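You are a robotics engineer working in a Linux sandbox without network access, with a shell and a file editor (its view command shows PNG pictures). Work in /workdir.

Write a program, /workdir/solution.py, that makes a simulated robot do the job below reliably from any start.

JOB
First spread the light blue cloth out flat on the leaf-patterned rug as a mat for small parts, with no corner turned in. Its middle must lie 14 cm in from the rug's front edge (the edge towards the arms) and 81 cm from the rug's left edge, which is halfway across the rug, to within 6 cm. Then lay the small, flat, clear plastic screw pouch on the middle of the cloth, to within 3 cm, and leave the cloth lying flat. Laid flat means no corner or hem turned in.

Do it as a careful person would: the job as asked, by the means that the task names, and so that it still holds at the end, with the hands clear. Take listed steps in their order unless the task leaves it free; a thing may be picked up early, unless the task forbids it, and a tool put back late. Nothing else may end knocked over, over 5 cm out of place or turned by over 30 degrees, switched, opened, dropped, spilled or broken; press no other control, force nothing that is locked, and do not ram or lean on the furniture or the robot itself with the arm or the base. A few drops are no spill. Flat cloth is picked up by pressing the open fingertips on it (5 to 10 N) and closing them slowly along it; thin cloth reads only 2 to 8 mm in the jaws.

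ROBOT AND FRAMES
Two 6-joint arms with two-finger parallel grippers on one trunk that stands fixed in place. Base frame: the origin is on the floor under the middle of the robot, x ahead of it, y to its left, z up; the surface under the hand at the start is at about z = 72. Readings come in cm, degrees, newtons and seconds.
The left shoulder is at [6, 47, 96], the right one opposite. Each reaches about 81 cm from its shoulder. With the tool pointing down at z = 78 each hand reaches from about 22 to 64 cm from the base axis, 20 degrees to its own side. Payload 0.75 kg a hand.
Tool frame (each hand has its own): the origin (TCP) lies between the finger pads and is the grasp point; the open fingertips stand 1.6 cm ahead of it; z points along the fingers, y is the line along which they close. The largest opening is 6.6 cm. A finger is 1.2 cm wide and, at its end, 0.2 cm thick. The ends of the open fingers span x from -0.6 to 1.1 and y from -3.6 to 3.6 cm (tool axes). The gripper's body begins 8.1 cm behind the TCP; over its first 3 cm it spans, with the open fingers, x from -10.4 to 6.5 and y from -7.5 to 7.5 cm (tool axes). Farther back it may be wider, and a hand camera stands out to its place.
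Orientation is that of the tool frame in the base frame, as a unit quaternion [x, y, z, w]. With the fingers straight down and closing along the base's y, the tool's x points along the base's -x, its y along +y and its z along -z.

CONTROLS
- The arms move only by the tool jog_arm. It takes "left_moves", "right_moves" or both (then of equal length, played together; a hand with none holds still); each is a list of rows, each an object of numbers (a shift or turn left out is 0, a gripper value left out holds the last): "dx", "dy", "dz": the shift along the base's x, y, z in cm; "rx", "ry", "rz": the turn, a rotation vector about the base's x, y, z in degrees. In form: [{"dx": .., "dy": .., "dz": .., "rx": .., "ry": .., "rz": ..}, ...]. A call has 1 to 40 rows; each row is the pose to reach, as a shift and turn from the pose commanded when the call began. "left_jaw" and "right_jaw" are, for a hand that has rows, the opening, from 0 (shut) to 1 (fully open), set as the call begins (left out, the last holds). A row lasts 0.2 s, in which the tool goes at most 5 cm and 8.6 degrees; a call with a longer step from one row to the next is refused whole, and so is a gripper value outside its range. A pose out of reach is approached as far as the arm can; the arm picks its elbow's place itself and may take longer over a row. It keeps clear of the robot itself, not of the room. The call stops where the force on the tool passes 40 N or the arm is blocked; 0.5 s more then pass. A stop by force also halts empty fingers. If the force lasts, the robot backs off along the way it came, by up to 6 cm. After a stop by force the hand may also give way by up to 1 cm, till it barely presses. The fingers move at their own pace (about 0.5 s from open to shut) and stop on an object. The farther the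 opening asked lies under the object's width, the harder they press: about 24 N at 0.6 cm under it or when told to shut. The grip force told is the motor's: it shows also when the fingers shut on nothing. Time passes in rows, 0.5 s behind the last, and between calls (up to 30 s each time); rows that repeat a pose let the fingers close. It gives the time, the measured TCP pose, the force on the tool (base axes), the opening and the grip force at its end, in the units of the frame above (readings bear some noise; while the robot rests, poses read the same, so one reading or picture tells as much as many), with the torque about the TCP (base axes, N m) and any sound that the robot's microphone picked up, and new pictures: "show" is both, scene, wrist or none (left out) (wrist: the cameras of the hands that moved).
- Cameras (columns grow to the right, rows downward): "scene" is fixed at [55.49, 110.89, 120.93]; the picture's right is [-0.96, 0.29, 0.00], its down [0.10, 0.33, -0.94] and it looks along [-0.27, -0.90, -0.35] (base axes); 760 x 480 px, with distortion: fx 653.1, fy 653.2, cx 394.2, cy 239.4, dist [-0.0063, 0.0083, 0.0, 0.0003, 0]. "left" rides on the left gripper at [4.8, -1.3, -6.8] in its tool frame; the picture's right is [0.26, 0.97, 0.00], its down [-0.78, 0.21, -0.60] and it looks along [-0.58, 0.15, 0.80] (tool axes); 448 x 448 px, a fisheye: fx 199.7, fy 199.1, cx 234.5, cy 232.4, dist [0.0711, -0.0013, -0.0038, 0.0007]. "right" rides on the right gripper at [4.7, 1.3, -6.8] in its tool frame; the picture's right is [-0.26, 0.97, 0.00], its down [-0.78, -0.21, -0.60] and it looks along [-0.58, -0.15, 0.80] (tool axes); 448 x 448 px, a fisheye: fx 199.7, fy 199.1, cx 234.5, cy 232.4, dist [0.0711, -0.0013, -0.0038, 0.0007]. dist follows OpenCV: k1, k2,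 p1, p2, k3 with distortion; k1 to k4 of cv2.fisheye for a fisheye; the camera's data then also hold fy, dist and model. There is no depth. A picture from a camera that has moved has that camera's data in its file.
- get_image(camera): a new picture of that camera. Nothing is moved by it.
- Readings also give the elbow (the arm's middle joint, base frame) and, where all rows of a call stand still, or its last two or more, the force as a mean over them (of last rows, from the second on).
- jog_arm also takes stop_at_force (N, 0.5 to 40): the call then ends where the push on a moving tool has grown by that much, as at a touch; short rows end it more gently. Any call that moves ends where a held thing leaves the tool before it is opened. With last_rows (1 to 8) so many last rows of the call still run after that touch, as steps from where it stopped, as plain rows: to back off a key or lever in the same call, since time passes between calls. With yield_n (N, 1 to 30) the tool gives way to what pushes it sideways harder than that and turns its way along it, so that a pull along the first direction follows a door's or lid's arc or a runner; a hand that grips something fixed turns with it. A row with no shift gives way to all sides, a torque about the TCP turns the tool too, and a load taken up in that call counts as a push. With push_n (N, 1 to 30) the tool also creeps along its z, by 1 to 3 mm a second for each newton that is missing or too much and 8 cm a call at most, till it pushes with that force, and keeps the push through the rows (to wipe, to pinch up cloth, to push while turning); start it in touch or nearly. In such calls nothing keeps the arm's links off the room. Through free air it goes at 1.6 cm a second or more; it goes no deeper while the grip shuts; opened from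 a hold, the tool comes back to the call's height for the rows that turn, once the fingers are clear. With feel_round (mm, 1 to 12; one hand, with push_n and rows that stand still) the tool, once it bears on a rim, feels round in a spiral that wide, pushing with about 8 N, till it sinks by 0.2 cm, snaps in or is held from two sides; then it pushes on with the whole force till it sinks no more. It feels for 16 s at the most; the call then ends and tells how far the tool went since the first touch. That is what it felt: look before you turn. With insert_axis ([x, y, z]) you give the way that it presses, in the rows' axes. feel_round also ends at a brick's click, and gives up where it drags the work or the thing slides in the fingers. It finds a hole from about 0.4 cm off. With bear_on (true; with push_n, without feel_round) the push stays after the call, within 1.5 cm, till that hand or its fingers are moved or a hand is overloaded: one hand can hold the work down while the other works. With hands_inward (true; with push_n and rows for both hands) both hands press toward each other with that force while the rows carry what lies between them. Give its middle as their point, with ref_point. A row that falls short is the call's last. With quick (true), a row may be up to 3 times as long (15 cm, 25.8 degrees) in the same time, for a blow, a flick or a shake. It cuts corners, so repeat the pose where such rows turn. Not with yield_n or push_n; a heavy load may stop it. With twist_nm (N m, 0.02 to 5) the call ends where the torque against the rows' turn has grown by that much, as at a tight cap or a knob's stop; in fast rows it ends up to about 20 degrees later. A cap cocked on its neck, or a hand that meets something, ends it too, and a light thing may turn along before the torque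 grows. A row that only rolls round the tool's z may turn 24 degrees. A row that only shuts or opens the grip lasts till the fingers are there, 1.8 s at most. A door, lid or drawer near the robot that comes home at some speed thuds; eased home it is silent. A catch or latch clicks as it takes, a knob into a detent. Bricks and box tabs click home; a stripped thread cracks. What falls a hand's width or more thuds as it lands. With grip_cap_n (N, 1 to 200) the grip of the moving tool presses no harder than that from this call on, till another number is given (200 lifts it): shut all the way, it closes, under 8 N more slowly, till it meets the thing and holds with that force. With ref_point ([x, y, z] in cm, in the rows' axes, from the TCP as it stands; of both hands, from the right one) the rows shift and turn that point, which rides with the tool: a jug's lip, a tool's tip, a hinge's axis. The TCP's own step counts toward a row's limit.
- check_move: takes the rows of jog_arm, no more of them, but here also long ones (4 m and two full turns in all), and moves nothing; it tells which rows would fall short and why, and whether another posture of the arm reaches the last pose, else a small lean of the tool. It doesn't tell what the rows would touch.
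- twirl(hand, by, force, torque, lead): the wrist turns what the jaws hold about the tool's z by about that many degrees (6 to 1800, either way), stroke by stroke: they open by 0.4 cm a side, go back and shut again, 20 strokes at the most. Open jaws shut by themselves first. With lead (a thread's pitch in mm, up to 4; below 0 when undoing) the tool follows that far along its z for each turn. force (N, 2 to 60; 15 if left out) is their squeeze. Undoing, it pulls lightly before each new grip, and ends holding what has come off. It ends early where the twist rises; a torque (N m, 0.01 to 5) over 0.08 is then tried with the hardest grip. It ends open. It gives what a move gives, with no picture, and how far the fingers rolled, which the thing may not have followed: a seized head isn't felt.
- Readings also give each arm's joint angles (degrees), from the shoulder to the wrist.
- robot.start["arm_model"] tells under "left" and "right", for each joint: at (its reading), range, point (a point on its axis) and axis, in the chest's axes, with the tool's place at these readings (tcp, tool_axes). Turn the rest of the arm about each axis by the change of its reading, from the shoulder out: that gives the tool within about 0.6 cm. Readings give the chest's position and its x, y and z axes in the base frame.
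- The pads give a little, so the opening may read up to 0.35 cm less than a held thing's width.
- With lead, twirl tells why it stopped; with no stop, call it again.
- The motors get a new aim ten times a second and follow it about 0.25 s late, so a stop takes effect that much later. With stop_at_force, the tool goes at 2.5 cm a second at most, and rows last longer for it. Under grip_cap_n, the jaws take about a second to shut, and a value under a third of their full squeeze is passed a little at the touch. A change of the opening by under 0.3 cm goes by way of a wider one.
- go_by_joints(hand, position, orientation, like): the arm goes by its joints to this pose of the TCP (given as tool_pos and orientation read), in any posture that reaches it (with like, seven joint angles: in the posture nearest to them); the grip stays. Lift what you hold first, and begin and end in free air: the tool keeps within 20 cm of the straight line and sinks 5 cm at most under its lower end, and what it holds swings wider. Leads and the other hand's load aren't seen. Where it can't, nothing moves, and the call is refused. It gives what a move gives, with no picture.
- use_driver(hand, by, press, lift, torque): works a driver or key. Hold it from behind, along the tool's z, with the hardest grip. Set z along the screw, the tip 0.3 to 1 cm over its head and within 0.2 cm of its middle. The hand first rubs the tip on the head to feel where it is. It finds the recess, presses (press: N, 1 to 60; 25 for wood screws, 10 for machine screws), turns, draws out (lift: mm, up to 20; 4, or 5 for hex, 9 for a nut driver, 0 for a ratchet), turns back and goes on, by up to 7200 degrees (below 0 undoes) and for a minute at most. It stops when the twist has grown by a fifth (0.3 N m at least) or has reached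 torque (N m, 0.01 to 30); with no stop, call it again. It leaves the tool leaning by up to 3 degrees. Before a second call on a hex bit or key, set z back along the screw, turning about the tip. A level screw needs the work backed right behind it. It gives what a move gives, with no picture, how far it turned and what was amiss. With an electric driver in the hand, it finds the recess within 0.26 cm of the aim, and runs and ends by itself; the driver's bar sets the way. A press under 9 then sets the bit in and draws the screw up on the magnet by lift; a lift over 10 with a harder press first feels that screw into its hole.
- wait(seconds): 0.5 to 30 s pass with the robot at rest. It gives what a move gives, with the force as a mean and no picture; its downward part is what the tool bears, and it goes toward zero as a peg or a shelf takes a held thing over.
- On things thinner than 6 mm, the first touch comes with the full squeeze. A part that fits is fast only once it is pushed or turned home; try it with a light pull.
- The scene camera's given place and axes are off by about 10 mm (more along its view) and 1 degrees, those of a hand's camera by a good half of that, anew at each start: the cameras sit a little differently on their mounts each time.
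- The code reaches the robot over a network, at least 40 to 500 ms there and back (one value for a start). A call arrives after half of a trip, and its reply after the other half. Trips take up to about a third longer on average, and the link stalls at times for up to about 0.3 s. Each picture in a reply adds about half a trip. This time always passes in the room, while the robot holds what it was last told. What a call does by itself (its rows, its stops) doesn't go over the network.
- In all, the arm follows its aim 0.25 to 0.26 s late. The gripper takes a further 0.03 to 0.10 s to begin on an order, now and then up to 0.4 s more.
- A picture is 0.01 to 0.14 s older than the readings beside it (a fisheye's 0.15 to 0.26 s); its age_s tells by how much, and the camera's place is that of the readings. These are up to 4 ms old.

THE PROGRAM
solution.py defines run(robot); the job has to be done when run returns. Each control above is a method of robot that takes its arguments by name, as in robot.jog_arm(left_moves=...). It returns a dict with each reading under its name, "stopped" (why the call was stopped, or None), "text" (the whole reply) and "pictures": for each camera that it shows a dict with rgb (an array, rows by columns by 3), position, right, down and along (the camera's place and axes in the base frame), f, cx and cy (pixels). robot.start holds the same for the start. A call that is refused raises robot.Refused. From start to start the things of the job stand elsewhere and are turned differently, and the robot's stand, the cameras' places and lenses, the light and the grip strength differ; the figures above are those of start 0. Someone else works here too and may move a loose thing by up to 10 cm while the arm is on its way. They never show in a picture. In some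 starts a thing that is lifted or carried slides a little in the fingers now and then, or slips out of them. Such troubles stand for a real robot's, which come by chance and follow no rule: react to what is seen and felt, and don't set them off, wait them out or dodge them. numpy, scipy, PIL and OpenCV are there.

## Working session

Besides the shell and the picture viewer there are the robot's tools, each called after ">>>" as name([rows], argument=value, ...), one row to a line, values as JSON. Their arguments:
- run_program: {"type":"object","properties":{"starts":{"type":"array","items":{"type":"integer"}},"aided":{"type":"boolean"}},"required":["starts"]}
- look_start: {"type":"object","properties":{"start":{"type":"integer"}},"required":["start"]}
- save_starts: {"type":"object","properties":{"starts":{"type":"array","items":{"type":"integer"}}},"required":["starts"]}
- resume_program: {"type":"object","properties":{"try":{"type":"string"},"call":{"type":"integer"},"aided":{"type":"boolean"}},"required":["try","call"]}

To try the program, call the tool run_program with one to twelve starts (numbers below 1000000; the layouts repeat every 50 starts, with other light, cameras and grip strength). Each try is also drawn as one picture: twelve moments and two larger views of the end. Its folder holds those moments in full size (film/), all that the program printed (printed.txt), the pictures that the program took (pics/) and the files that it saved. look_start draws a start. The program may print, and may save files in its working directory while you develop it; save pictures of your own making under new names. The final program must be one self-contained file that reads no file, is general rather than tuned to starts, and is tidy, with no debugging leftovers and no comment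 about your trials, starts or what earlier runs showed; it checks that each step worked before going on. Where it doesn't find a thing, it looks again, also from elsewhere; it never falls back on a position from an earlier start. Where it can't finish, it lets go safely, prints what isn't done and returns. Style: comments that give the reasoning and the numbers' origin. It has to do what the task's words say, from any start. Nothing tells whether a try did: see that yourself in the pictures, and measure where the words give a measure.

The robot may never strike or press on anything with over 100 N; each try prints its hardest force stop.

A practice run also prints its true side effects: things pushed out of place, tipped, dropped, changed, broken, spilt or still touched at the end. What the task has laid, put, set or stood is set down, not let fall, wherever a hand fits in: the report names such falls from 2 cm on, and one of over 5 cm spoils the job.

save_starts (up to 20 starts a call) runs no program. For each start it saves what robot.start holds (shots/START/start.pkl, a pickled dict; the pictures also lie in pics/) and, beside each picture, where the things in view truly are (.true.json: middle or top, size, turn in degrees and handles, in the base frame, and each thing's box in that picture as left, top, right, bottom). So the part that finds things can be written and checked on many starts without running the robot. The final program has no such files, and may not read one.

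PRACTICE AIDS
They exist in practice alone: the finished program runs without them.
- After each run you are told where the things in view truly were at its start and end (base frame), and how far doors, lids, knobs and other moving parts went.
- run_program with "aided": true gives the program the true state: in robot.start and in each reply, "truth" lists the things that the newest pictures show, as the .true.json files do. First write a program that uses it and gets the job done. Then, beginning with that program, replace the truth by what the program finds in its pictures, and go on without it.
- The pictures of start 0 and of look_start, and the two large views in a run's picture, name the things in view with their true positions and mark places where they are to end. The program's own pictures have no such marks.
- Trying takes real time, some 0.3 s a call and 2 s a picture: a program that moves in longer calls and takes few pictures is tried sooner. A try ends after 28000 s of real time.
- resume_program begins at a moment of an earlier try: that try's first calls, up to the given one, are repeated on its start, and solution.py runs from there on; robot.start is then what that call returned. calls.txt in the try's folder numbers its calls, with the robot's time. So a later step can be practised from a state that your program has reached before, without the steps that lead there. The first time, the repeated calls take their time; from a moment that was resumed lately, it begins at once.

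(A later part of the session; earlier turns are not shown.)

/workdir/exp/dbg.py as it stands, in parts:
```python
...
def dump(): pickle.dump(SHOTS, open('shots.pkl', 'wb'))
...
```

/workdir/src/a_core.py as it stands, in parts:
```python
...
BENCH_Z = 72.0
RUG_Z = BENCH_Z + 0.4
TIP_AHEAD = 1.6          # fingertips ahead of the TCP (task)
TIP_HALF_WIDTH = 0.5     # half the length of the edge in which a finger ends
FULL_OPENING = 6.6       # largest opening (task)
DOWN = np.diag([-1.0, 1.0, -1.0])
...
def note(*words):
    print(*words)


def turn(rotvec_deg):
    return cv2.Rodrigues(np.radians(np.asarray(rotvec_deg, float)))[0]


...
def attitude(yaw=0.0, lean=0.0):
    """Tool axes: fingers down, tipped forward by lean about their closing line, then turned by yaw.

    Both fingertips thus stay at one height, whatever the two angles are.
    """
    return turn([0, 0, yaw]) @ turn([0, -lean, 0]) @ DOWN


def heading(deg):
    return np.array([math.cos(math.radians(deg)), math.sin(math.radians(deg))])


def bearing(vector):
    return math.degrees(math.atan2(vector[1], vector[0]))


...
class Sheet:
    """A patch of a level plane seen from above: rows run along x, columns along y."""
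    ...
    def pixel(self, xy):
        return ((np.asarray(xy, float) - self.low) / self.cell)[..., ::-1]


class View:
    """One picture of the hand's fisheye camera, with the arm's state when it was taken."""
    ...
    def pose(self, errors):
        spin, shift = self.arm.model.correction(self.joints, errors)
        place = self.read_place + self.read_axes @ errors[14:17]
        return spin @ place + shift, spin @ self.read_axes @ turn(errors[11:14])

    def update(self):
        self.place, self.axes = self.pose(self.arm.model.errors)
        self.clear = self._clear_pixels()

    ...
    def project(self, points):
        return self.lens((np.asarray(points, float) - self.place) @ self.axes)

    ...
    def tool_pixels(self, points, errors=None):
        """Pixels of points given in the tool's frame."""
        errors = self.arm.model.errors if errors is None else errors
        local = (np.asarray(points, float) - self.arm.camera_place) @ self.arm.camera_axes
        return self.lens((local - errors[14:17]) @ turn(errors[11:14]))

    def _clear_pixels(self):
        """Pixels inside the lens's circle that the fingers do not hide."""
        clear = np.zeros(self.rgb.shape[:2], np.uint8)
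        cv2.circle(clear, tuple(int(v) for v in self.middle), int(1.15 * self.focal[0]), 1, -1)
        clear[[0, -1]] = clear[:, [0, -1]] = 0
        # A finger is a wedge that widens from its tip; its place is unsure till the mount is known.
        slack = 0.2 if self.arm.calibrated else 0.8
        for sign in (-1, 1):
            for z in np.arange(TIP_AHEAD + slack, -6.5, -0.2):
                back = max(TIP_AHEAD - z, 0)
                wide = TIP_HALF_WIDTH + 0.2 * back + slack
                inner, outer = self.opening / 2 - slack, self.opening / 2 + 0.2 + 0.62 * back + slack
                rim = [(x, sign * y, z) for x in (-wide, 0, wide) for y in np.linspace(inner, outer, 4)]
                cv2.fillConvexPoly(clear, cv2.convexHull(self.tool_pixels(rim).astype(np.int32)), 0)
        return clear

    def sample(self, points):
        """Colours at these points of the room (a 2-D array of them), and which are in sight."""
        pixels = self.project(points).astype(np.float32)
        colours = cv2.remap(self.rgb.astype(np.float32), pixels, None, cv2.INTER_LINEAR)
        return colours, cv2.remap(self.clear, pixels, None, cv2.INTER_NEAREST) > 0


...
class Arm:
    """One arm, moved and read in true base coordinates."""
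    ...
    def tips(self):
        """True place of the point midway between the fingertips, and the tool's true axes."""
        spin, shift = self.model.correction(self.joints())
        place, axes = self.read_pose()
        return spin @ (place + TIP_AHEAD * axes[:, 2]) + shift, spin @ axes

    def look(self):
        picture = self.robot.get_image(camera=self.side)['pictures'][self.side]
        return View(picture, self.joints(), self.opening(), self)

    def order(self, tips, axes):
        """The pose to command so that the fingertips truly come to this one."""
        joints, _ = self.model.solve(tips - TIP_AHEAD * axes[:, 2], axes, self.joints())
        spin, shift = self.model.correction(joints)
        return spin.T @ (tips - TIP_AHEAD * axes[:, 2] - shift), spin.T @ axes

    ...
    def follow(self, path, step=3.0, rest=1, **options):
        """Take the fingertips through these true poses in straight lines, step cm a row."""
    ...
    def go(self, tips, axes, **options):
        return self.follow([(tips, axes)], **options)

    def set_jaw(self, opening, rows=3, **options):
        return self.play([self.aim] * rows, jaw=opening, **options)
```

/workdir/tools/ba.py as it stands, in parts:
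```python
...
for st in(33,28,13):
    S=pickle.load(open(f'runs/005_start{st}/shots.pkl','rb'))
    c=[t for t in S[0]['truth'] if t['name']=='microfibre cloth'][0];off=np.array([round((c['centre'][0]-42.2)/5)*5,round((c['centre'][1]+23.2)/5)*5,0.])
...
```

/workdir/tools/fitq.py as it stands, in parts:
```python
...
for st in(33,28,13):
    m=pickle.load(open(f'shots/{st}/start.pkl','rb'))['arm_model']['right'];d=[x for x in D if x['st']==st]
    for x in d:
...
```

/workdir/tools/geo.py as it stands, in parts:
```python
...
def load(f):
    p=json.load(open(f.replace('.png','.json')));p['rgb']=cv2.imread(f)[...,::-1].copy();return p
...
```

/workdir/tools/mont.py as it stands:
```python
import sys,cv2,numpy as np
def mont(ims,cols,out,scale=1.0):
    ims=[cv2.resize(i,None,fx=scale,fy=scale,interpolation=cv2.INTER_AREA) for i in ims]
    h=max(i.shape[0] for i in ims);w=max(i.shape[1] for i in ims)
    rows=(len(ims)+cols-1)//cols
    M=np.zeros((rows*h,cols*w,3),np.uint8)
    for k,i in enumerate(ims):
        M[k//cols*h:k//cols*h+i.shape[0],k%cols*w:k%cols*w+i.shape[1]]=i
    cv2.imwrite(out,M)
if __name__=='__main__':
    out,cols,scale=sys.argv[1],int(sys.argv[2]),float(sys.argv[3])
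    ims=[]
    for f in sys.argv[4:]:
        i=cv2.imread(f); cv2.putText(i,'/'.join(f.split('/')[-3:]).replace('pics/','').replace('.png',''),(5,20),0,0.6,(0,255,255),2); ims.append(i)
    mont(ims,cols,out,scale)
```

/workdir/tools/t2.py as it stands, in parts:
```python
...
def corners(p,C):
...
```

>>> run_program(starts=[33,28,7,24], aided=true)

```text
start 33: the program ran to its end; ended at 34 s after 21 calls; force stops 0; side effects: none; picture: runs/006_start33/film.png
truly, at the start (base frame, cm): microfibre cloth middle [37.2, -23.2, 72.1]; rug front top [61.0, -22.0, 72.4], turned -90.0 degrees; screw bag middle [31.5, -51.9, 72.2], turned -146.0 degrees; dropper cap middle [69.3, 13.8, 78.9], turned 0.0 degrees; alcohol pad middle [39.0, 35.0, 73.4], turned -90.0 degrees; computer mouse middle [65.4, -65.9, 74.1], turned -94.0 degrees; oil bottle middle [69.3, 13.8, 75.5], turned 0.0 degrees; blue brush middle [27.0, 36.3, 72.3], turned -82.0 degrees; plastic spudger middle [31.0, 36.0, 72.2], turned -94.0 degrees; memory module middle [84.4, -38.5, 91.6], turned -88.0 degrees; laptop lid middle [84.3, -31.3, 89.9], turned to -0.0 degrees (shut 0.0, open 130.0)
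truly, at the end (base frame, cm): microfibre cloth middle [37.2, -23.2, 72.1]; rug front top [61.0, -22.0, 72.4], turned -90.0 degrees; screw bag middle [31.5, -51.9, 72.2], turned -146.0 degrees; alcohol pad middle [39.0, 35.0, 73.4], turned -90.0 degrees; plastic spudger middle [31.0, 36.0, 72.2], turned -94.0 degrees; blue brush middle [27.0, 36.3, 72.3], turned -82.0 degrees; star pillow middle [56.3, 59.5, 75.5]
truly, parts that move: laptop lid turns from 0 (shut) to 130 (open) degrees: -0 at the start, -0 to -0 on the way, -0 at the end; near controller right stick turns from -22 (shut) to 22 (open) degrees: -0 at the start, -0 to -0 on the way, -0 at the end

start 28: the program ran to its end; ended at 40 s after 21 calls; force stops 0; side effects: none; picture: runs/006_start28/film.png
truly, at the start (base frame, cm): microfibre cloth middle [37.2, -18.2, 72.1]; rug front top [61.0, -17.0, 72.4], turned -90.0 degrees; screw bag middle [46.6, -42.9, 72.2], turned -57.0 degrees; alcohol pad middle [39.0, 40.0, 73.4], turned -90.0 degrees; dropper cap middle [69.3, 18.8, 78.9], turned 0.0 degrees; blue brush middle [27.0, 41.3, 72.3], turned -82.0 degrees; plastic spudger middle [31.0, 41.0, 72.2], turned -94.0 degrees; oil bottle middle [69.3, 18.8, 75.5], turned 0.0 degrees
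truly, at the end (base frame, cm): microfibre cloth middle [37.2, -18.2, 72.1]; rug front top [61.0, -17.0, 72.4], turned -90.0 degrees; screw bag middle [46.6, -42.9, 72.2], turned -57.0 degrees; alcohol pad middle [39.0, 40.0, 73.4], turned -90.0 degrees; plastic spudger middle [31.0, 41.0, 72.2], turned -94.0 degrees; blue brush middle [27.0, 41.3, 72.3], turned -82.0 degrees
truly, parts that move: laptop lid turns from 0 (shut) to 130 (open) degrees: -0 at the start, -0 to -0 on the way, -0 at the end; near controller right stick turns from -22 (shut) to 22 (open) degrees: -0 at the start, -0 to -0 on the way, -0 at the end

start 7: the program ran to its end; ended at 36 s after 21 calls; force stops 0; side effects: none; picture: runs/006_start7/film.png
truly, at the start (base frame, cm): microfibre cloth middle [37.2, -23.2, 72.1]; rug front top [61.0, -22.0, 72.4], turned -90.0 degrees; screw bag middle [44.1, -40.8, 72.2], turned 113.0 degrees; alcohol pad middle [39.0, 35.0, 73.4], turned -90.0 degrees; dropper cap middle [69.3, 13.8, 78.9], turned 0.0 degrees; blue brush middle [27.0, 36.3, 72.3], turned -82.0 degrees; plastic spudger middle [31.0, 36.0, 72.2], turned -94.0 degrees; oil bottle middle [69.3, 13.8, 75.5], turned 0.0 degrees
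truly, at the end (base frame, cm): microfibre cloth middle [37.2, -23.2, 72.1]; rug front top [61.0, -22.0, 72.4], turned -90.0 degrees; screw bag middle [44.1, -40.8, 72.2], turned 113.0 degrees; alcohol pad middle [39.0, 35.0, 73.4], turned -90.0 degrees; plastic spudger middle [31.0, 36.0, 72.2], turned -94.0 degrees; blue brush middle [27.0, 36.3, 72.3], turned -82.0 degrees; star pillow middle [56.3, 59.5, 75.5]
truly, parts that move: near controller right stick turns from -22 (shut) to 22 (open) degrees: -0 at the start, -0 to -0 on the way, -0 at the end; laptop lid turns from 0 (shut) to 130 (open) degrees: -0 at the start, -0 to -0 on the way, -0 at the end; near controller left stick turns from -22 (shut) to 22 (open) degrees: -0 at the start, -0 to -0 on the way, -0 at the end

start 24: the program ran to its end; ended at 33 s after 21 calls; force stops 0; side effects: none; picture: runs/006_start24/film.png
truly, at the start (base frame, cm): microfibre cloth middle [32.2, -28.2, 72.1]; rug front top [56.0, -27.0, 72.4], turned -90.0 degrees; screw bag middle [26.6, -50.7, 72.2], turned -86.0 degrees; alcohol pad middle [34.0, 30.0, 73.4], turned -90.0 degrees; blue brush middle [22.0, 31.3, 72.3], turned -82.0 degrees; plastic spudger middle [26.0, 31.0, 72.2], turned -94.0 degrees; dropper cap middle [64.3, 8.8, 78.9], turned 0.0 degrees; oil bottle middle [64.3, 8.8, 75.5], turned 0.0 degrees
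truly, at the end (base frame, cm): microfibre cloth middle [32.2, -28.2, 72.1]; rug front top [56.0, -27.0, 72.4], turned -90.0 degrees; screw bag middle [26.6, -50.7, 72.2], turned -86.0 degrees; alcohol pad middle [34.0, 30.0, 73.4], turned -90.0 degrees; plastic spudger middle [26.0, 31.0, 72.2], turned -94.0 degrees; blue brush middle [22.0, 31.3, 72.3], turned -82.0 degrees; star pillow middle [51.3, 54.5, 75.5]
truly, parts that move: near controller right stick turns from -22 (shut) to 22 (open) degrees: -0 at the start, -0 to -0 on the way, -0 at the end; near controller left stick turns from -22 (shut) to 22 (open) degrees: -0 at the start, -0 to -0 on the way, -0 at the end; laptop lid turns from 0 (shut) to 130 (open) degrees: -0 at the start, -0 to -0 on the way, -0 at the end
```

```bash
cd /workdir; cat > src/b_calib.py <<'E'


# ---------------------------------------------------------------- calibration

def pattern_marks(view, sheet):
    """Marks of the rug's pattern in a view: places on the sheet, descriptors and rays."""
    colours, seen = view.sample(sheet.points)
    # Brightness relative to the surroundings does not change with the arm's shadow.
    level = np.log(colours[..., :2].mean(-1) + 8)
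    weight = seen.astype(np.float32)
    around = cv2.GaussianBlur(level * weight, (0, 0), 12) / (cv2.GaussianBlur(weight, (0, 0), 12) + 1e-6)
    grey = np.clip(128 + 200 * (level - around) * weight, 0, 255).astype(np.uint8)
    # At a flat angle of sight the pattern is smeared and upright things pass for pattern.
    steep = np.linalg.norm(sheet.points[..., :2] - view.place[:2], axis=-1) < 3 * (view.place[2] - sheet.z)
    sift = cv2.SIFT_create(nfeatures=900, contrastThreshold=0.02)
    keys = sift.detect(grey, cv2.erode((seen & steep).astype(np.uint8), np.ones((11, 11))))
    keys = [cv2.KeyPoint(*pt, size, 0, 0, octave) for pt, size, octave in {(k.pt, k.size, k.octave) for k in keys}]
    if len(keys) < 10:
        return None
    keys, descriptors = sift.compute(grey, keys)
    places = sheet.place([k.pt for k in keys])
    return places, descriptors, view.rays(view.project(np.c_[places, np.full(len(places), sheet.z)]))


def pattern_pairs(views, sheet, reach):
    """(view, view, rays, rays) of marks seen twice, at most reach cm apart by the present model."""
    marks, pairs = [pattern_marks(view, sheet) for view in views], []
    for i, one in enumerate(marks):
        for j, other in enumerate(marks[:i]):
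            if one is None or other is None:
                continue
            matches = cv2.BFMatcher(crossCheck=True).match(one[1], other[1])
            a, b = np.array([(m.queryIdx, m.trainIdx) for m in matches]).T
            near = np.linalg.norm(one[0][a] - other[0][b], axis=1) < reach
            a, b = a[near], b[near]
            if len(a) < 10:
                continue
            warp, agree = cv2.estimateAffine2D(one[0][a].astype(np.float32), other[0][b].astype(np.float32),
                                               ransacReprojThreshold=0.3)
            if warp is not None and agree.sum() >= 10:
                keep = np.flatnonzero(agree)
                keep = keep[::1 + len(keep) // 40]
                pairs.append((i, j, one[2][a[keep]], other[2][b[keep]]))
    return pairs


def tip_corner(view, sign):
    """In the tool's frame: the corner of a fingertip that stands out farthest in the picture."""
    return np.array([TIP_HALF_WIDTH, sign * (view.opening / 2 + 0.1), TIP_AHEAD])


def find_tip(view, sign):
    """Pixel of that corner, where the black finger stands against something lighter; else None."""
    corner = tip_corner(view, sign)
    guess, body, across = view.tool_pixels([corner, corner + [-0.5, sign * 0.5, -2.5], corner + [1, 0, 0]])
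    outward = (across - guess) / np.linalg.norm(across - guess) + (guess - body) / np.linalg.norm(guess - body)
    half, zoom = 30, 4           # 30 px are three times the mount's stated error
    patch = cv2.getRectSubPix(view.rgb.max(-1), (2 * half, 2 * half), tuple(map(float, guess)))
    patch = cv2.resize(cv2.GaussianBlur(patch.astype(np.float32), (0, 0), 0.7), None, fx=zoom, fy=zoom)
    dark, light = np.percentile(patch, [4, 50])
    if light < 1.7 * dark + 10:
        return None
    _, parts, stats, _ = cv2.connectedComponentsWithStats((patch < dark + 0.45 * (light - dark)).astype(np.uint8))
    rows, columns = np.nonzero(parts == 1 + np.argmax(stats[1:, cv2.CC_STAT_AREA]))
    offsets = (np.c_[columns, rows] + 0.5) / zoom - half
    best = offsets[np.argmax(offsets @ outward)]
    return guess + best if np.abs(best).max() < half - 3 else None


def fit_errors(model, views, pairs, tips):
    """Fit the arm's errors so that all views agree on the rug's plane and on the fingertips.

    Returns the median disagreement in pixels.
    """
    def misses(errors):
        poses, out = [view.pose(errors) for view in views], []
        for i, j, *both in pairs:
            spots, blur = [], 0
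            for (place, axes), rays in zip((poses[i], poses[j]), both):
                rays = rays @ axes.T
                fall = np.maximum(-rays[:, 2], 0.1)
                length = (place[2] - RUG_Z) / fall
                spots.append(place[:2] + rays[:, :2] * length[:, None])
                blur = blur + length / np.sqrt(fall) / views[i].focal[0]
            out.append(((spots[0] - spots[1]) / blur[:, None]).ravel())
        # A fingertip counts for many marks, as nothing else ties the camera to the fingers as well.
        out += [4 * (view.tool_pixels(tip_corner(view, sign), errors) - pixel) for view, sign, pixel in tips]
        return np.concatenate(out)

    def cost(errors):
        miss = misses(errors)
        # The root of a soft absolute value, so that false matches pull little.
        return np.r_[miss / (1 + miss * miss / 4) ** 0.25, 3 * errors / model.SPREAD]

    model.errors = least_squares(cost, model.errors, x_scale=model.SPREAD, max_nfev=25).x
    for view in views:
        view.update()
    return float(np.median(np.abs(misses(model.errors))))
E
cat > tools/off.py <<'E'
import sys,pickle,json,glob,time;sys.path.insert(0,'tools')
from mont import mont
for f in sorted(glob.glob('src/*.py')): exec(open(f).read())
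np.set_printoptions(suppress=True,precision=2,linewidth=180)
class FR: pass
def loadrun(d,cal=False):
    st=int(d.rstrip('/').split('start')[1].split('_')[0]);r=FR()
    import os
    r.start=pickle.load(open(f'{d}/start.pkl' if os.path.exists(f'{d}/start.pkl') else f'shots/{st}/start.pkl','rb'));A=Arm(r,'right')
    S=pickle.load(open(d+'/shots.pkl','rb'))
    if cal: A.model.errors=S[-1]['errors'];A.calibrated=True
    return A,[View(s['picture'],s['joints'],s['opening'],A) for s in S],S
def show(v,sh,label=None):
    c,ok=v.sample(sh.points);c=255*(c/255)**0.7;c[~ok]*=0.4;im=np.ascontiguousarray(c.astype('u1')[::-1,::-1,::-1])
    if label is not None: cv2.putText(im,str(label),(3,14),0,0.5,(0,255,255),1)
    return im
def px(sh,xy):
    p=sh.pixel(xy);return (int(round(sh.points.shape[1]-1-p[0])),int(round(sh.points.shape[0]-1-p[1])))
def tr(S,name):
    for s in S:
        for t in s['truth'] or []:
            if t['name']==name:return t
E
cat > tools/t5.py <<'E'
exec(open('tools/off.py').read())
ims=[]
for st in (33,28,7,24):
    A,V,S=loadrun(f'runs/006_start{st}');c=tr(S,'microfibre cloth')['centre'];e=c[0]+12;t0=time.time()
    sh=Sheet((e+4,-70),(e+28,10),RUG_Z,0.15)
    for reach in(10,2,0.6):
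        P=pattern_pairs(V,sh,reach);m=fit_errors(A.model,V,P,[]);print(st,len(P),sum(len(p[2]) for p in P),round(m,2),A.model.errors,round(time.time()-t0))
    tips=[]
    for v in V[8:]:
        for s in(-1,1):
            p=find_tip(v,s)
            if p is None:print('none');continue
            tips.append((v,s,p))
            r=A.camera_axes@turn(A.model.errors[11:14])@v.rays(p);o=A.camera_place+A.camera_axes@A.model.errors[14:17];print('  tip',s,p,o+r*(1.6-o[2])/r[2])
    m=fit_errors(A.model,V,P,tips);print(round(m,2),A.model.errors)
    A.calibrated=True
    for v in V:v.update()
    big=Sheet((15,-130),(85,70),RUG_Z,0.22)
    if st in(33,24):ims+=[show(V[k],big,(st,k)) for k in(1,5,0)]
    pickle.dump(A.model.errors,open(f'view/err{st}.pkl','wb'))
mont([ims[i] for i in(0,3,1,4,2,5)],2,'view/a.png')
E
python3 tools/t5.py; cut -c1-170 runs/006_start24/log.txt | grep t=
```

```text
33 9 145 0.14 [ 0.    0.02  0.21  6.63 -0.62  3.03  0.07 -0.32  0.   -0.    0.1  -0.38  0.2   0.24 -0.06  0.09 -0.11] 3
33 22 538 0.14 [ 0.   -0.23  0.11  6.61 -0.36  3.14 -0.05 -0.2   0.    0.   -0.13 -0.48  0.22  0.26 -0.04  0.03 -0.13] 6
33 23 542 0.14 [ 0.   -0.19  0.12  6.58 -0.34  3.16 -0.22 -0.06 -0.   -0.   -0.09 -0.51  0.25  0.28 -0.07  0.01 -0.14] 9
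  tip -1 [165.41 212.7 ] [ 0.76 -3.5   1.6 ]
  tip 1 [301.13 179.23] [0.79 3.36 1.6 ]
  tip -1 [165.41 213.2 ] [ 0.73 -3.51  1.6 ]
  tip 1 [301.13 179.23] [0.79 3.36 1.6 ]
0.21 [ 0.   -0.7   0.64  6.54 -0.32  2.99  0.23  0.16 -0.   -0.   -0.34 -0.23  0.01  0.47  0.07  0.25  0.  ]
28 12 192 0.16 [-0.03  0.12 -0.05 -6.02 -0.99 -2.86 -0.19  0.34  0.    0.   -0.23  0.09 -0.09 -0.14 -0.08  0.01  0.19] 3
28 18 433 0.11 [ 0.   -0.03 -0.1  -6.03 -1.14 -2.95  0.07  0.02  0.    0.   -0.36  0.13 -0.16 -0.2  -0.07 -0.01  0.16] 5
28 17 378 0.11 [ 0.   -0.04 -0.07 -6.03 -1.17 -2.94  0.07 -0.01 -0.    0.   -0.35  0.12 -0.17 -0.21 -0.05 -0.01  0.15] 6
  tip -1 [162.82 218.47] [ 0.53 -3.72  1.6 ]
  tip 1 [305.3  184.54] [0.59 3.39 1.6 ]
  tip -1 [162.57 218.22] [ 0.55 -3.73  1.6 ]
  tip 1 [305.05 184.54] [0.59 3.38 1.6 ]
0.19 [-0.   -0.37  0.52 -5.89 -1.27 -3.24  0.28  0.51  0.    0.   -0.17  0.3  -0.49 -0.07  0.16 -0.03  0.52]
7 16 353 0.13 [-0.   -0.19  0.04  0.94 -1.9  -2.63 -0.19  0.35 -0.    0.   -0.26  0.14  0.2   0.1  -0.13 -0.14 -0.59] 2
7 20 424 0.11 [ 0.   -0.24  0.09  0.97 -1.97 -2.69 -0.06  0.25 -0.    0.   -0.2   0.14  0.2   0.09 -0.13 -0.2  -0.57] 4
7 21 426 0.1 [-0.   -0.18  0.06  0.97 -1.98 -2.68 -0.13  0.3  -0.   -0.   -0.18  0.14  0.2   0.09 -0.13 -0.19 -0.57] 6
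  tip -1 [171.53 218.54] [ 0.83 -3.29  1.6 ]
  tip 1 [301.24 187.93] [0.84 3.5  1.6 ]
  tip -1 [171.53 218.29] [ 0.84 -3.28  1.6 ]
  tip 1 [300.99 187.93] [0.84 3.49 1.6 ]
0.18 [ 0.01 -0.72  0.51  0.87 -1.68 -2.48 -0.02  0.93 -0.    0.   -0.56  0.48  0.28  0.15 -0.18  0.16 -0.42]
24 15 263 0.17 [-0.   -0.08  0.43  0.12 -2.66 -3.88  0.31  0.5   0.   -0.    0.21 -0.13  0.31  0.15 -0.24 -0.29 -1.08] 2
24 13 245 0.16 [-0.   -0.13  0.39  0.15 -2.65 -3.93  0.52  0.36  0.    0.    0.2  -0.1   0.29  0.14 -0.23 -0.31 -1.07] 5
24 17 314 0.15 [-0.   -0.12  0.42  0.13 -2.63 -3.9   0.37  0.4  -0.   -0.    0.18 -0.17  0.32  0.16 -0.23 -0.33 -1.11] 7
  tip -1 [177.82 219.55] [ 0.78 -3.2   1.6 ]
  tip 1 [299.95 191.75] [0.75 3.51 1.6 ]
  tip -1 [177.82 219.3 ] [ 0.8  -3.19  1.6 ]
  tip 1 [299.95 191.75] [0.75 3.51 1.6 ]
0.2 [ 0.   -0.28  0.48  0.03 -2.37 -3.45  0.46  0.62  0.    0.   -0.15  0.01  0.56  0.02 -0.36 -0.03 -1.13]
    t=4 n=17 tips=[ 32.26  39.83 105.41] lean=1.3 roll=-0.9 yaw=0.1 lag=[ 0.29 -0.14  0.41] F=[ 7.3 -2.9 -3. ] w=6.58  
    t=6 n=6 tips=[ 34.32 -34.93  93.52] lean=0.5 roll=0.2 yaw=0.1 lag=[0.11 0.06 0.52] F=[1.9 2.9 7.1] w=6.62  
    t=9 n=12 tips=[ 36.08 -10.03 102.93] lean=0.8 roll=0.7 yaw=69.6 lag=[-0.1  -0.03 -0.07] F=[ -8.5 -11.1  -4.4] w=6.62  
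    t=12 n=11 tips=[ 39.99 -15.05  84.27] lean=15.5 roll=0.2 yaw=0.4 lag=[-0.23 -0.06  0.26] F=[2.6 3.4 6.8] w=6.62  
    t=15 n=11 tips=[ 54.29 -34.9   81.07] lean=32.2 roll=0.2 yaw=0.2 lag=[0.09 0.09 0.06] F=[-0.3  1.4  5.9] w=6.62  
    t=18 n=11 tips=[ 42.1  -40.01  83.07] lean=1.5 roll=-1.4 yaw=-59.5 lag=[-0.07  0.02 -0.93] F=[15.4  3.7 -6.6] w=6.62  
    t=21 n=15 tips=[ 36.04 -74.74 100.08] lean=0.4 roll=0.1 yaw=-69.9 lag=[-0.17  0.27  0.08] F=[-12.1  13.6  -6.6] w=6.62  
    t=26 n=17 tips=[ 38.16 -60.11  86.35] lean=0.9 roll=0.6 yaw=44.4 lag=[-0.04 -0.13  0.35] F=[ 3.  -3.2  7.3] w=6.62  
    t=28 n=8 tips=[ 30.04 -50.09  85.71] lean=0.9 roll=0.7 yaw=-0.1 lag=[-0.14 -0.11 -0.29] F=[13.8 -3.4 -3.8] w=6.62  
    t=31 n=10 tips=[ 30.57 -28.8   77.28] lean=0.4 roll=-0.1 yaw=-0.1 lag=[-0.62 -0.6   0.28] F=[-8.5 -7.6  5.6] w=6.62  
    t=32 n=6 tips=[ 31.41 -28.03  76.57] lean=30.9 roll=0.6 yaw=-0.2 lag=[0.19 0.16 0.55] F=[4.3 1.3 5.5] w=6.62  
```

View /workdir/view/a.png

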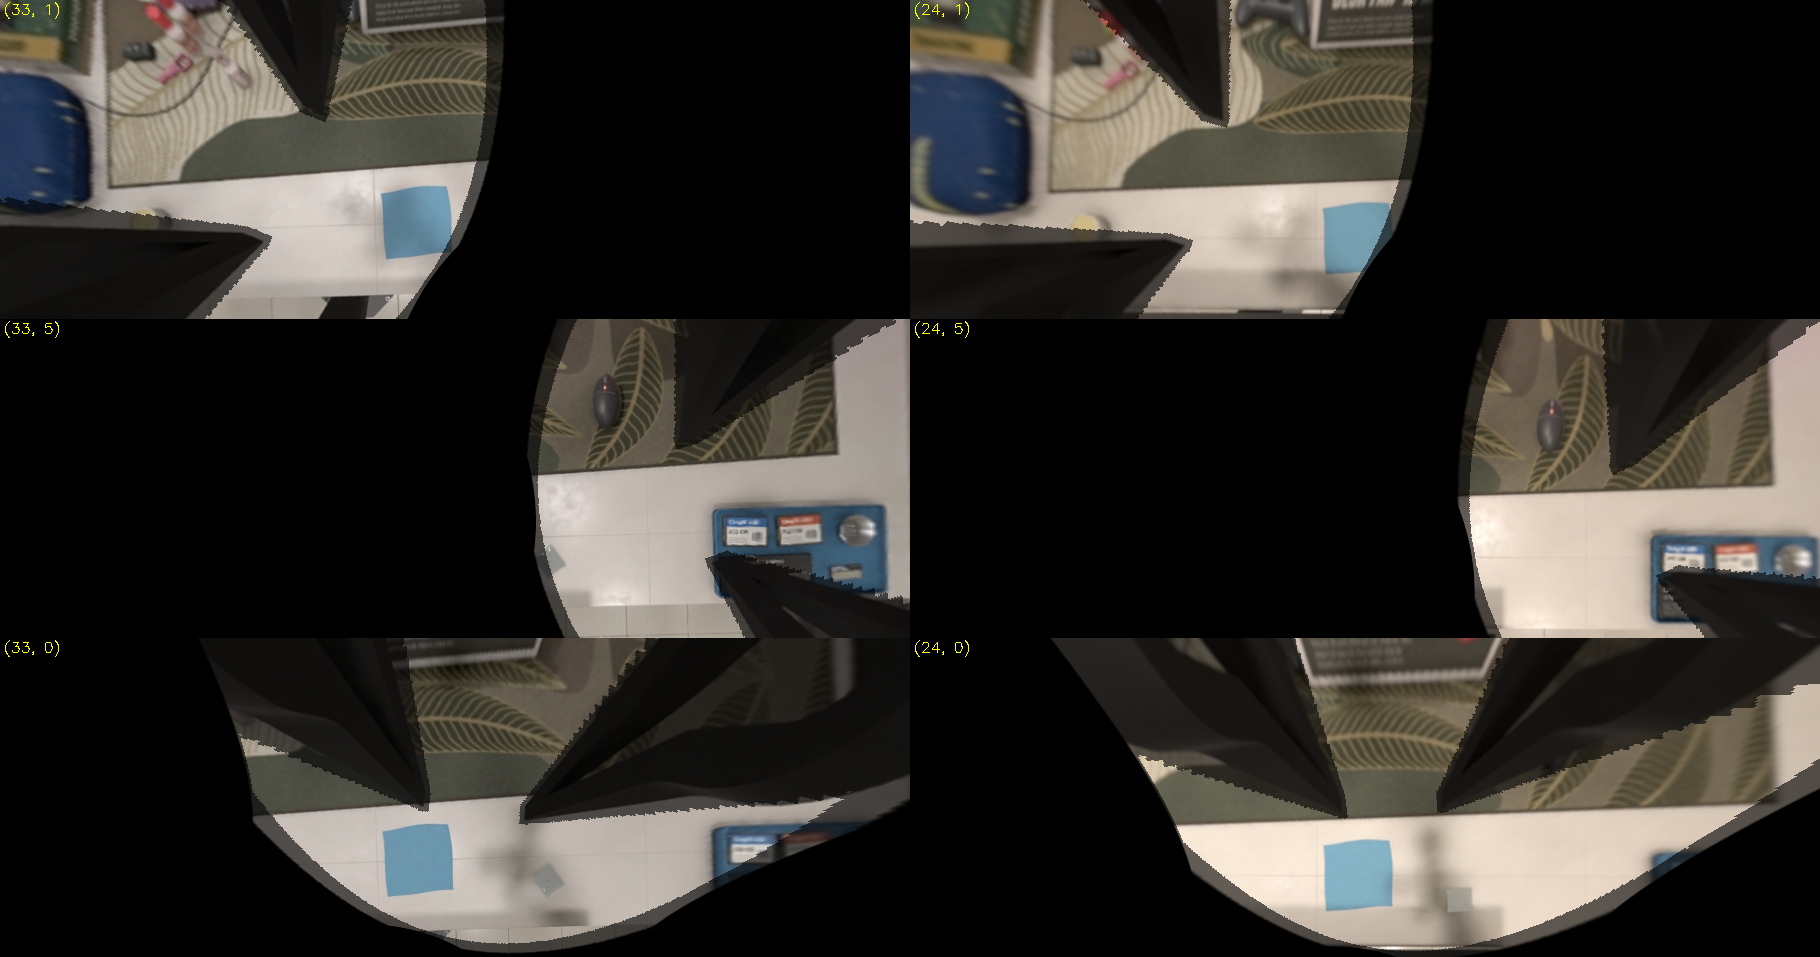

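```bash
cd /workdir; python3 - <<'E'
s=open('src/a_core.py').read()
s=s.replace("""TIP_HALF_WIDTH = 0.5     # half the length of the edge in which a finger ends
""","""TIP_MIDDLE = np.array([0.25, 0.0, TIP_AHEAD])    # the ends span x from -0.6 to 1.1 (task)
TIP_HALF_WIDTH = 0.55    # a finger is 1.2 wide, a little less at its very end
""")
s=s.replace("rim = [(x, sign * y, z) for x","rim = [(TIP_MIDDLE[0] + x, sign * y, z) for x")
s=s.replace("spin @ (place + TIP_AHEAD * axes[:, 2]) + shift","spin @ (place + axes @ TIP_MIDDLE) + shift").replace("tips - TIP_AHEAD * axes[:, 2]","tips - axes @ TIP_MIDDLE")
open('src/a_core.py','w').write(s)
s=open('src/b_calib.py').read()
s=s.replace("return np.array([TIP_HALF_WIDTH, sign * (view.opening / 2 + 0.1), TIP_AHEAD])","return TIP_MIDDLE + [TIP_HALF_WIDTH, sign * (view.opening / 2 + 0.1), 0]")
open('src/b_calib.py','w').write(s)
E
cat > src/c_rug.py <<'E'


# ---------------------------------------------------------------- the rug

class Edge:
    """The rug's front edge: a point on it, and the ways along it to the left and into the rug."""

    def __init__(self, points):
        slope, offset = np.polyfit(points[:, 1], points[:, 0], 1)
        self.origin = np.array([offset, 0.0])
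        self.left = np.array([slope, 1.0]) / math.hypot(slope, 1)
        self.inward = np.array([self.left[1], -self.left[0]])

    def place(self, along, inward):
        return self.origin + np.multiply.outer(along, self.left) + np.multiply.outer(inward, self.inward)

    def along(self, xy):
        return (np.asarray(xy)[..., :2] - self.origin) @ self.left

    def depth(self, xy):
        return (np.asarray(xy)[..., :2] - self.origin) @ self.inward

    def height(self, xy):
        return RUG_Z if self.depth(xy) > 0 else BENCH_Z


def find_edge(views):
    """The longest straight line where the white bench gives way to the dark rug; None if none."""
    points = []
    for view in views:
        sheet = Sheet((20, view.place[1] - 40), (85, view.place[1] + 40), RUG_Z, 0.2)
        colours, seen = view.sample(sheet.points)
        # In blue the cloth is about as bright as the bench, and the rug darkest.
        level = np.log(cv2.blur(colours[..., 2], (5, 1)) + 8)
        seen = cv2.erode(seen.astype(np.uint8), np.ones((11, 5))) > 0
        step = (level[:-4] - level[4:]) * seen[2:-2]
        for column in range(0, step.shape[1], 5):
            row = np.argmax(step[:, column])
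            if step[row, column] > 0.6:      # a shadow's edge is far softer than that over 0.8 cm
                points.append(sheet.points[row + 2, column, :2])
    if len(points) < 20:
        return None
    points, best, random = np.array(points), None, np.random.default_rng(0)
    for _ in range(300):
        two = points[random.choice(len(points), 2, replace=False)]
        run = np.abs(two[0] - two[1])
        if run[1] > max(8, 2 * run[0]):
            near = np.abs(Edge(two).depth(points)) < 0.6
            if best is None or near.sum() > best.sum():
                best = near
    return Edge(points[best]) if best is not None and best.sum() >= 20 else None


def find_rug_end(view, edge, sign):
    """How far along the front edge its dark hem ends, to the left (1) or right (-1); else None."""
    along = edge.along(view.place) + sign * np.arange(10, 90, 0.2)
    inward = np.arange(-3.0, 1.6, 0.15)
    xy = edge.place(*np.meshgrid(along, inward, indexing='ij'))
    colours, seen = view.sample(np.dstack([xy, np.full(xy.shape[:2], RUG_Z)]))
    blue, seen = colours[..., 2], seen.all(1)
    hem = blue[:, inward > -1].min(1) < 0.65 * (blue[:, inward < -1.2].max(1) + 1)
    for k in range(25, len(along) - 8):
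        # Five cm of hem, then a stretch of bare bench, all in plain sight.
        if seen[k - 25:k + 8].all() and hem[k - 25:k].all() and not hem[k:k + 8].any():
            return float(along[k])
    return None
E
cat > src/d_cloth.py <<'E'


# ---------------------------------------------------------------- seeing the cloth

def blueness(colours):
    return (colours[..., 2] - colours[..., 0]) / (colours[..., 2] + colours[..., 0] + 10)


class Cloth:
    """The cloth's outline on the table, with its corners in counterclockwise order."""

    def __init__(self, outline, whole):
        self.outline, self.whole = outline.astype(np.float32), whole
        moments = cv2.moments(self.outline)
        self.area = moments['m00']
        self.middle = np.array([moments['m10'], moments['m01']]) / self.area
        box = cv2.boxPoints(cv2.minAreaRect(self.outline))
        box = box[np.argsort([bearing(corner - self.middle) for corner in box])]
        self.corners = np.array([outline[np.argmax(outline @ (corner - box.mean(0)))] for corner in box])
        self.sides = np.linalg.norm(np.roll(self.corners, -1, 0) - self.corners, axis=1)


def find_cloth(view, z, near=None):
    """The light blue patch of a cloth's size in this view, taken to lie at height z; else None."""
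    middle, span = (view.place[:2], 45) if near is None else (near, 24)
    sheet = Sheet(middle - span, middle + span, z, 0.1)
    colours, seen = view.sample(sheet.points)
    blue = blueness(cv2.GaussianBlur(colours, (0, 0), 1.5))
    # The cloth reads 0.3 or more; the bench stays under 0.1 in any light and the rug under 0.
    mask = cv2.morphologyEx(((blue > 0.17) & seen).astype(np.uint8), cv2.MORPH_OPEN, np.ones((3, 3)))
    count, parts, stats, _ = cv2.connectedComponentsWithStats(mask)
    best, best_score = None, 0
    for part in range(1, count):
        area = stats[part, cv2.CC_STAT_AREA] * sheet.cell ** 2
        if 40 < area < 400:
            # Light blue is green almost as much as blue; dark blue things hereabouts are not.
            _, green, strong = np.median(colours[parts == part], axis=0)
            if green > 0.68 * strong and area * strong > best_score:
                best, best_score = parts == part, area * strong
    if best is None:
        return None
    whole = seen[cv2.dilate(best.astype(np.uint8), np.ones((5, 5))) > 0].all()
    outline = max(cv2.findContours(best.astype(np.uint8), cv2.RETR_EXTERNAL, cv2.CHAIN_APPROX_NONE)[0], key=len)
    return Cloth(sheet.place(outline[:, 0]), bool(whole))
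E
cat > tools/t6.py <<'E'
exec(open('tools/off.py').read())
for st in (33,28,7,24):
    A,V,S=loadrun(f'runs/006_start{st}');c=tr(S,'microfibre cloth')
    e0=find_edge(V[:1]);print('raw',e0.place(-35,0),bearing(e0.left))
    A.model.errors=pickle.load(open(f'view/err{st}.pkl','rb'));A.calibrated=True
    for v in V:v.update()
    e=find_edge(V);l,r=find_rug_end(V[1],e,1),find_rug_end(V[5],e,-1);g=e.place(l-81,14)
    cl=find_cloth(V[0],72.2);C=np.array(c['corners'])[:,:2]
    # map into the true frame by the cloth
    k=[np.argmin(np.linalg.norm(C-q,axis=1)) for q in cl.corners];a=cl.corners-cl.corners.mean(0);b=C[k]-C.mean(0)
    th=math.atan2((a[:,0]*b[:,1]-a[:,1]*b[:,0]).sum(),(a*b).sum());R=turn([0,0,np.degrees(th)])[:2,:2]
    print(st,'edge',bearing(e.left)+np.degrees(th),'ends',l,r,l-r,'goal',g,'true frame, start-0 coords',R@(g-cl.corners.mean(0))+C.mean(0)-c['centre'][:2]+[42.2,-23.2],'rot',np.degrees(th))
    for i,v in enumerate(V):
        cl=find_cloth(v,72.2)
        if cl and (cl.whole or i==5): print('   ',i,cl.whole,cl.middle,round(cl.area,1),cl.sides)
E
python3 tools/t6.py
```

```text
raw [ 50.3  -34.06] 103.31292447573855
33 edge 92.27375243367574 ends 46.833745354951716 -115.02245739947313 161.85620275442483 goal [ 63.31 -33.02] true frame, start-0 coords [ 68.71 -35.34] rot -2.0210511640395703
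    0 True [ 36.33 -21.88] 209.7 [14.05 14.1  13.95 14.09]
    5 False [  37.63 -101.41] 299.8 [16.8  26.53  9.4  27.02]
raw [ 48.45 -34.69] 82.41814344918234
28 edge 97.30510635015159 ends 49.12635164780743 -112.01776623385587 161.1441178816633 goal [ 64.54 -31.8 ] true frame, start-0 coords [ 68.71 -32.18] rot 6.989965878607466
    1 True [ 38.05 -19.86] 210.5 [14.21 13.82 14.2  14.02]
    5 False [ 33.83 -99.15] 345.2 [13.7  31.41 18.   32.  ]Traceback (most recent call last):
  File "/workdir/tools/t6.py", line 4, in <module>
    e0=find_edge(V[:1]);print('raw',e0.place(-35,0),bearing(e0.left))
                                    ^^^^^^^^
AttributeError: 'NoneType' object has no attribute 'place'
```

```bash
cd /workdir; cat > tools/t7.py <<'E'
exec(open('tools/off.py').read())
ims=[];sh=Sheet((15,-75),(80,10),72.2,0.25)
for st in (7,28):
    A,V,S=loadrun(f'runs/006_start{st}');ims.append(show(V[0],sh,'raw'))
    A.model.errors=pickle.load(open(f'view/err{st}.pkl','rb'));A.calibrated=True
    for v in V:v.update()
    ims+=[show(V[k],sh,k) for k in(0,2,3,4,6,7,8,9)];ims.append(cv2.resize(V[8].rgb[...,::-1]//(2-V[8].clear[...,None]),(260,260)))
mont(ims,5,'view/a.png')
E
python3 tools/t7.py
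```

```text
(no output)
```

View /workdir/view/a.png

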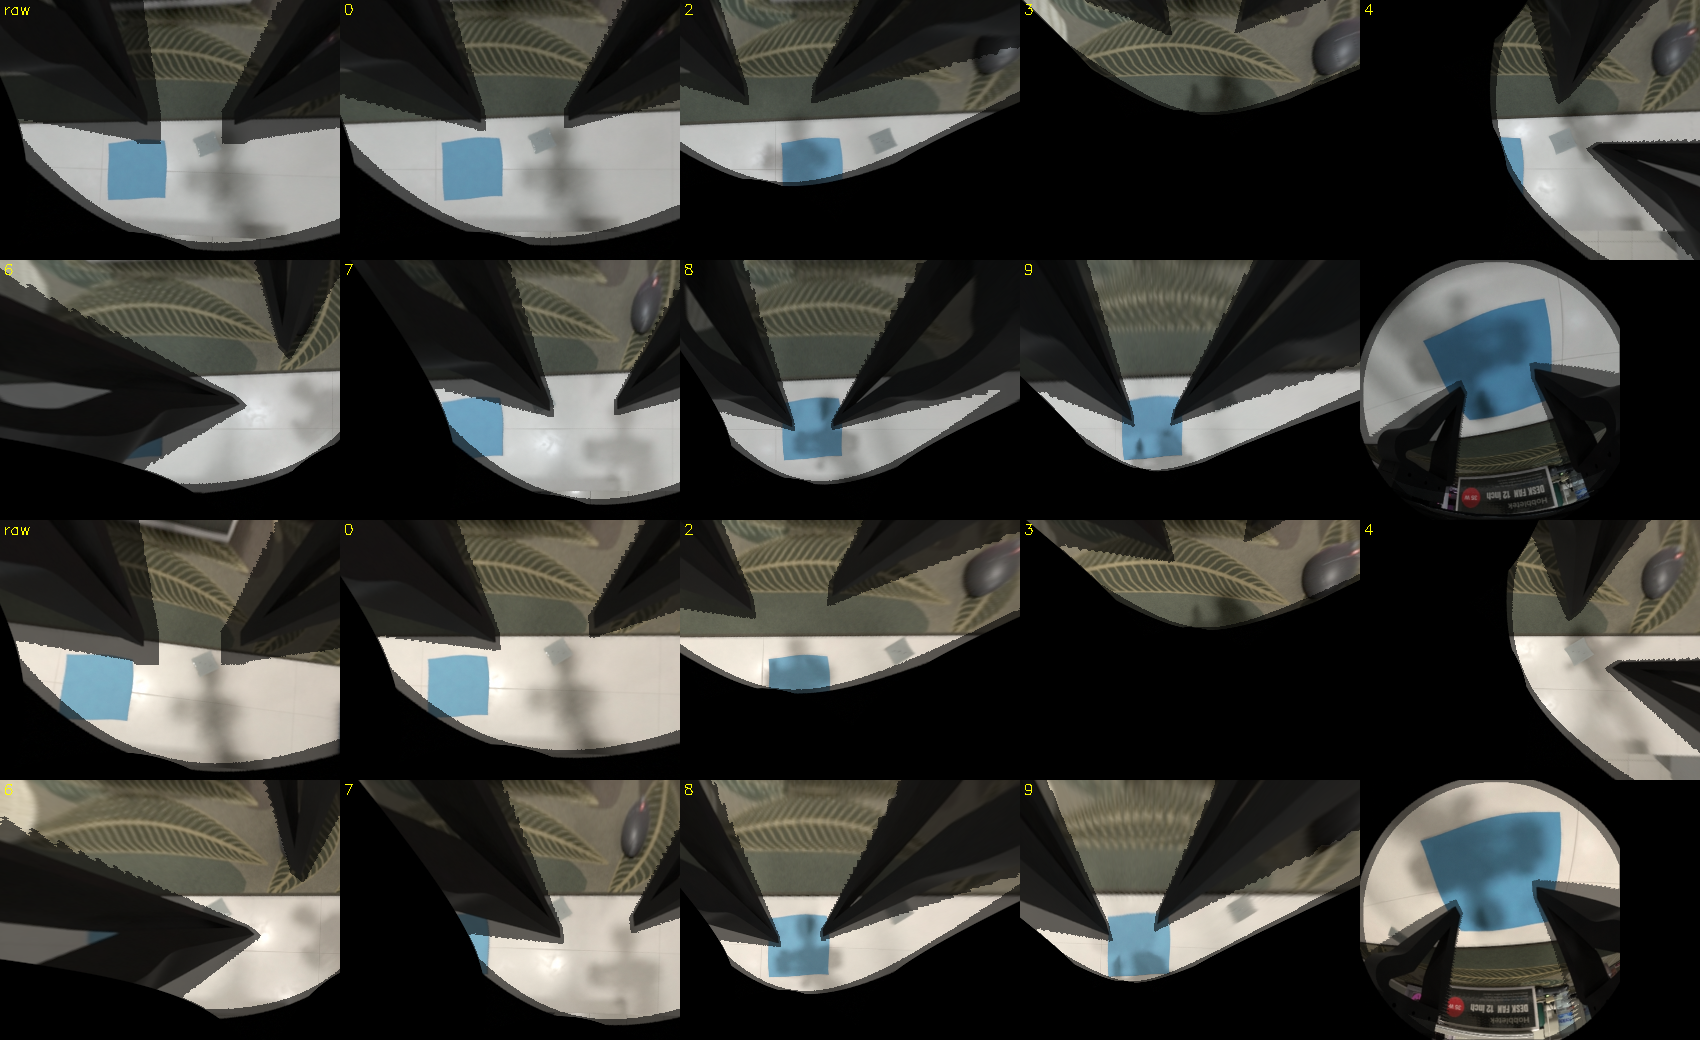

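```bash
cd /workdir; python3 - <<'E'
s=open('src/a_core.py').read()
s=s.replace("int(1.15 * self.focal[0])","int(1.18 * self.focal[0])")
open('src/a_core.py','w').write(s)
s=open('src/d_cloth.py').read()
a=s.index("    best, best_score = None, 0")
s=s[:a]+'''    best, best_score = None, 0
    for part in range(1, count):
        area = stats[part, cv2.CC_STAT_AREA] * sheet.cell ** 2
        if not 40 < area < 400:
            continue
        patch = (parts == part).astype(np.uint8)
        outline = max(cv2.findContours(patch, cv2.RETR_EXTERNAL, cv2.CHAIN_APPROX_NONE)[0], key=len)
        cloth = Cloth(sheet.place(outline[:, 0]), bool(seen[cv2.dilate(patch, np.ones((5, 5))) > 0].all()))
        # Other blue things on the bench are a deeper blue, or broken up by labels and prints.
        plain = area > 0.8 * cloth.area and np.median(blue[patch > 0]) < 0.55
        score = area * np.median(colours[patch > 0, 1])
        if plain and score > best_score:
            best, best_score = cloth, score
    return best
'''
open('src/d_cloth.py','w').write(s)
E
cat > exp/survey.py <<'E'
def survey(robot):
    pickle.dump(robot.start, open('start.pkl', 'wb'))
    L, A = Arm(robot, 'left'), Arm(robot, 'right')
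    L.go([32, 40, 105], attitude())
    A.go([45, -32, 101], attitude(), rest=2); V = [A.look()]
    edge = find_edge(V); cloth = find_cloth(V[0], 72.2); e = edge.place(-32, 0)[0]; note('rough', e, cloth.middle)
    for p, yaw, lean in [((e-8,-10,103),70,0), ((e-4,-15,84),0,15), ((e+9,-35,81),0,32), ((e-2,-40,84),-60,0),
                         ((e-8,-75,100),-70,0), ((e-6,-60,86),45,0), ((e-12,-45,86),0,0), ((*cloth.middle,78),0,0)]:
        A.go(p, attitude(yaw, lean), rest=2); V.append(A.look())
    tips = [(V[-1], s, p) for s in (-1, 1) for p in [find_tip(V[-1], s)] if p is not None]
    sh = Sheet((e+4,-70),(e+28,10),RUG_Z,0.15)
    for reach in (10, 1.5):
        P = pattern_pairs(V, sh, reach); m = fit_errors(A.model, V, P, tips); A.calibrated = True
        note('cal', len(tips), len(P), m, A.model.errors)
    edge = find_edge(V); l, r = find_rug_end(V[1], edge, 1), find_rug_end(V[5], edge, -1); note('ends', l, r)
    goal = edge.place(l - 81, 14); note('goal', goal)
    return A, edge, goal
def variant(robot, table):
    for st, v in table.items():
        d = pickle.load(open(f'/workdir/shots/{st}/start.pkl', 'rb'))
        if d['right_tool_pos'] == list(robot.start['right_tool_pos']): note('VARIANT', v); return v
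def low(lean): return TIP_HALF_WIDTH * math.sin(math.radians(lean))
def rep(c): note('SEEN', c.whole, c.middle, round(c.area, 1), c.sides)
E
cat > exp/e4.py <<'E'
def run(robot):
    gap, inset, lean0, lift = variant(robot, {33: (4.0, 2.0, 35, 1.5), 28: (3.0, 2.0, 35, 1.5), 13: (4.0, 2.5, 15, 1.5)})
    A, edge, goal = survey(robot)
    c = find_cloth(A.look(), 72.2)
    A.go((*(c.middle + [3, 0]), 88), attitude(), rest=2); c = find_cloth(A.look(), 72.2); rep(c)
    mids = (c.corners + np.roll(c.corners, -1, 0)) / 2; k = np.argmax(mids[:, 0]); d = (mids[k] - c.middle); half = np.linalg.norm(d); yaw = bearing(c.corners[(k+1)%4] - c.corners[k]) - 90
    p = c.middle + heading(yaw) * (half - inset); R = attitude(yaw, lean0)
    A.go((*p, 75), R, jaw=gap); z = 72.2 + low(lean0)
    for dz in (0.8, 0.3, 0, -0.4, -0.8, -1.2):
        A.go((*p, z + dz), R, step=0.4, rest=2)
    A.look()
    for j in np.arange(gap - 1, -0.1, -1): A.set_jaw(j, 2)
    A.look()
    A.go((*p, z + lift), R, step=0.5); A.look()
    q = goal + edge.inward * (half - inset); R2 = attitude(bearing(edge.inward), 35); z2 = RUG_Z + 0.2 + low(35)
    A.follow([((*(p + [8, 0]), z + lift), R), ((*(q - [5, 0]), z2 + lift - 0.4), R2), ((*q, z2 + 0.6), R2)], step=0.8); A.look()
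    for dz in (0, -0.4, -0.8): A.go((*q, z2 + dz), R2, step=0.4, rest=2)
    for j in (2, 4, 6.6): A.set_jaw(j, 2); A.look()
    A.follow([((*q, z2 + 1.5), R2), ((*(q - [8, 0]), z2 + 6), R2), ((goal[0] - 8, goal[1], 90), attitude())], step=1.5, rest=2)
    rep(find_cloth(A.look(), 72.6))
    dump()
E
cat src/*.py exp/dbg.py exp/survey.py exp/e4.py > solution.py
```

```text
(no output)
```

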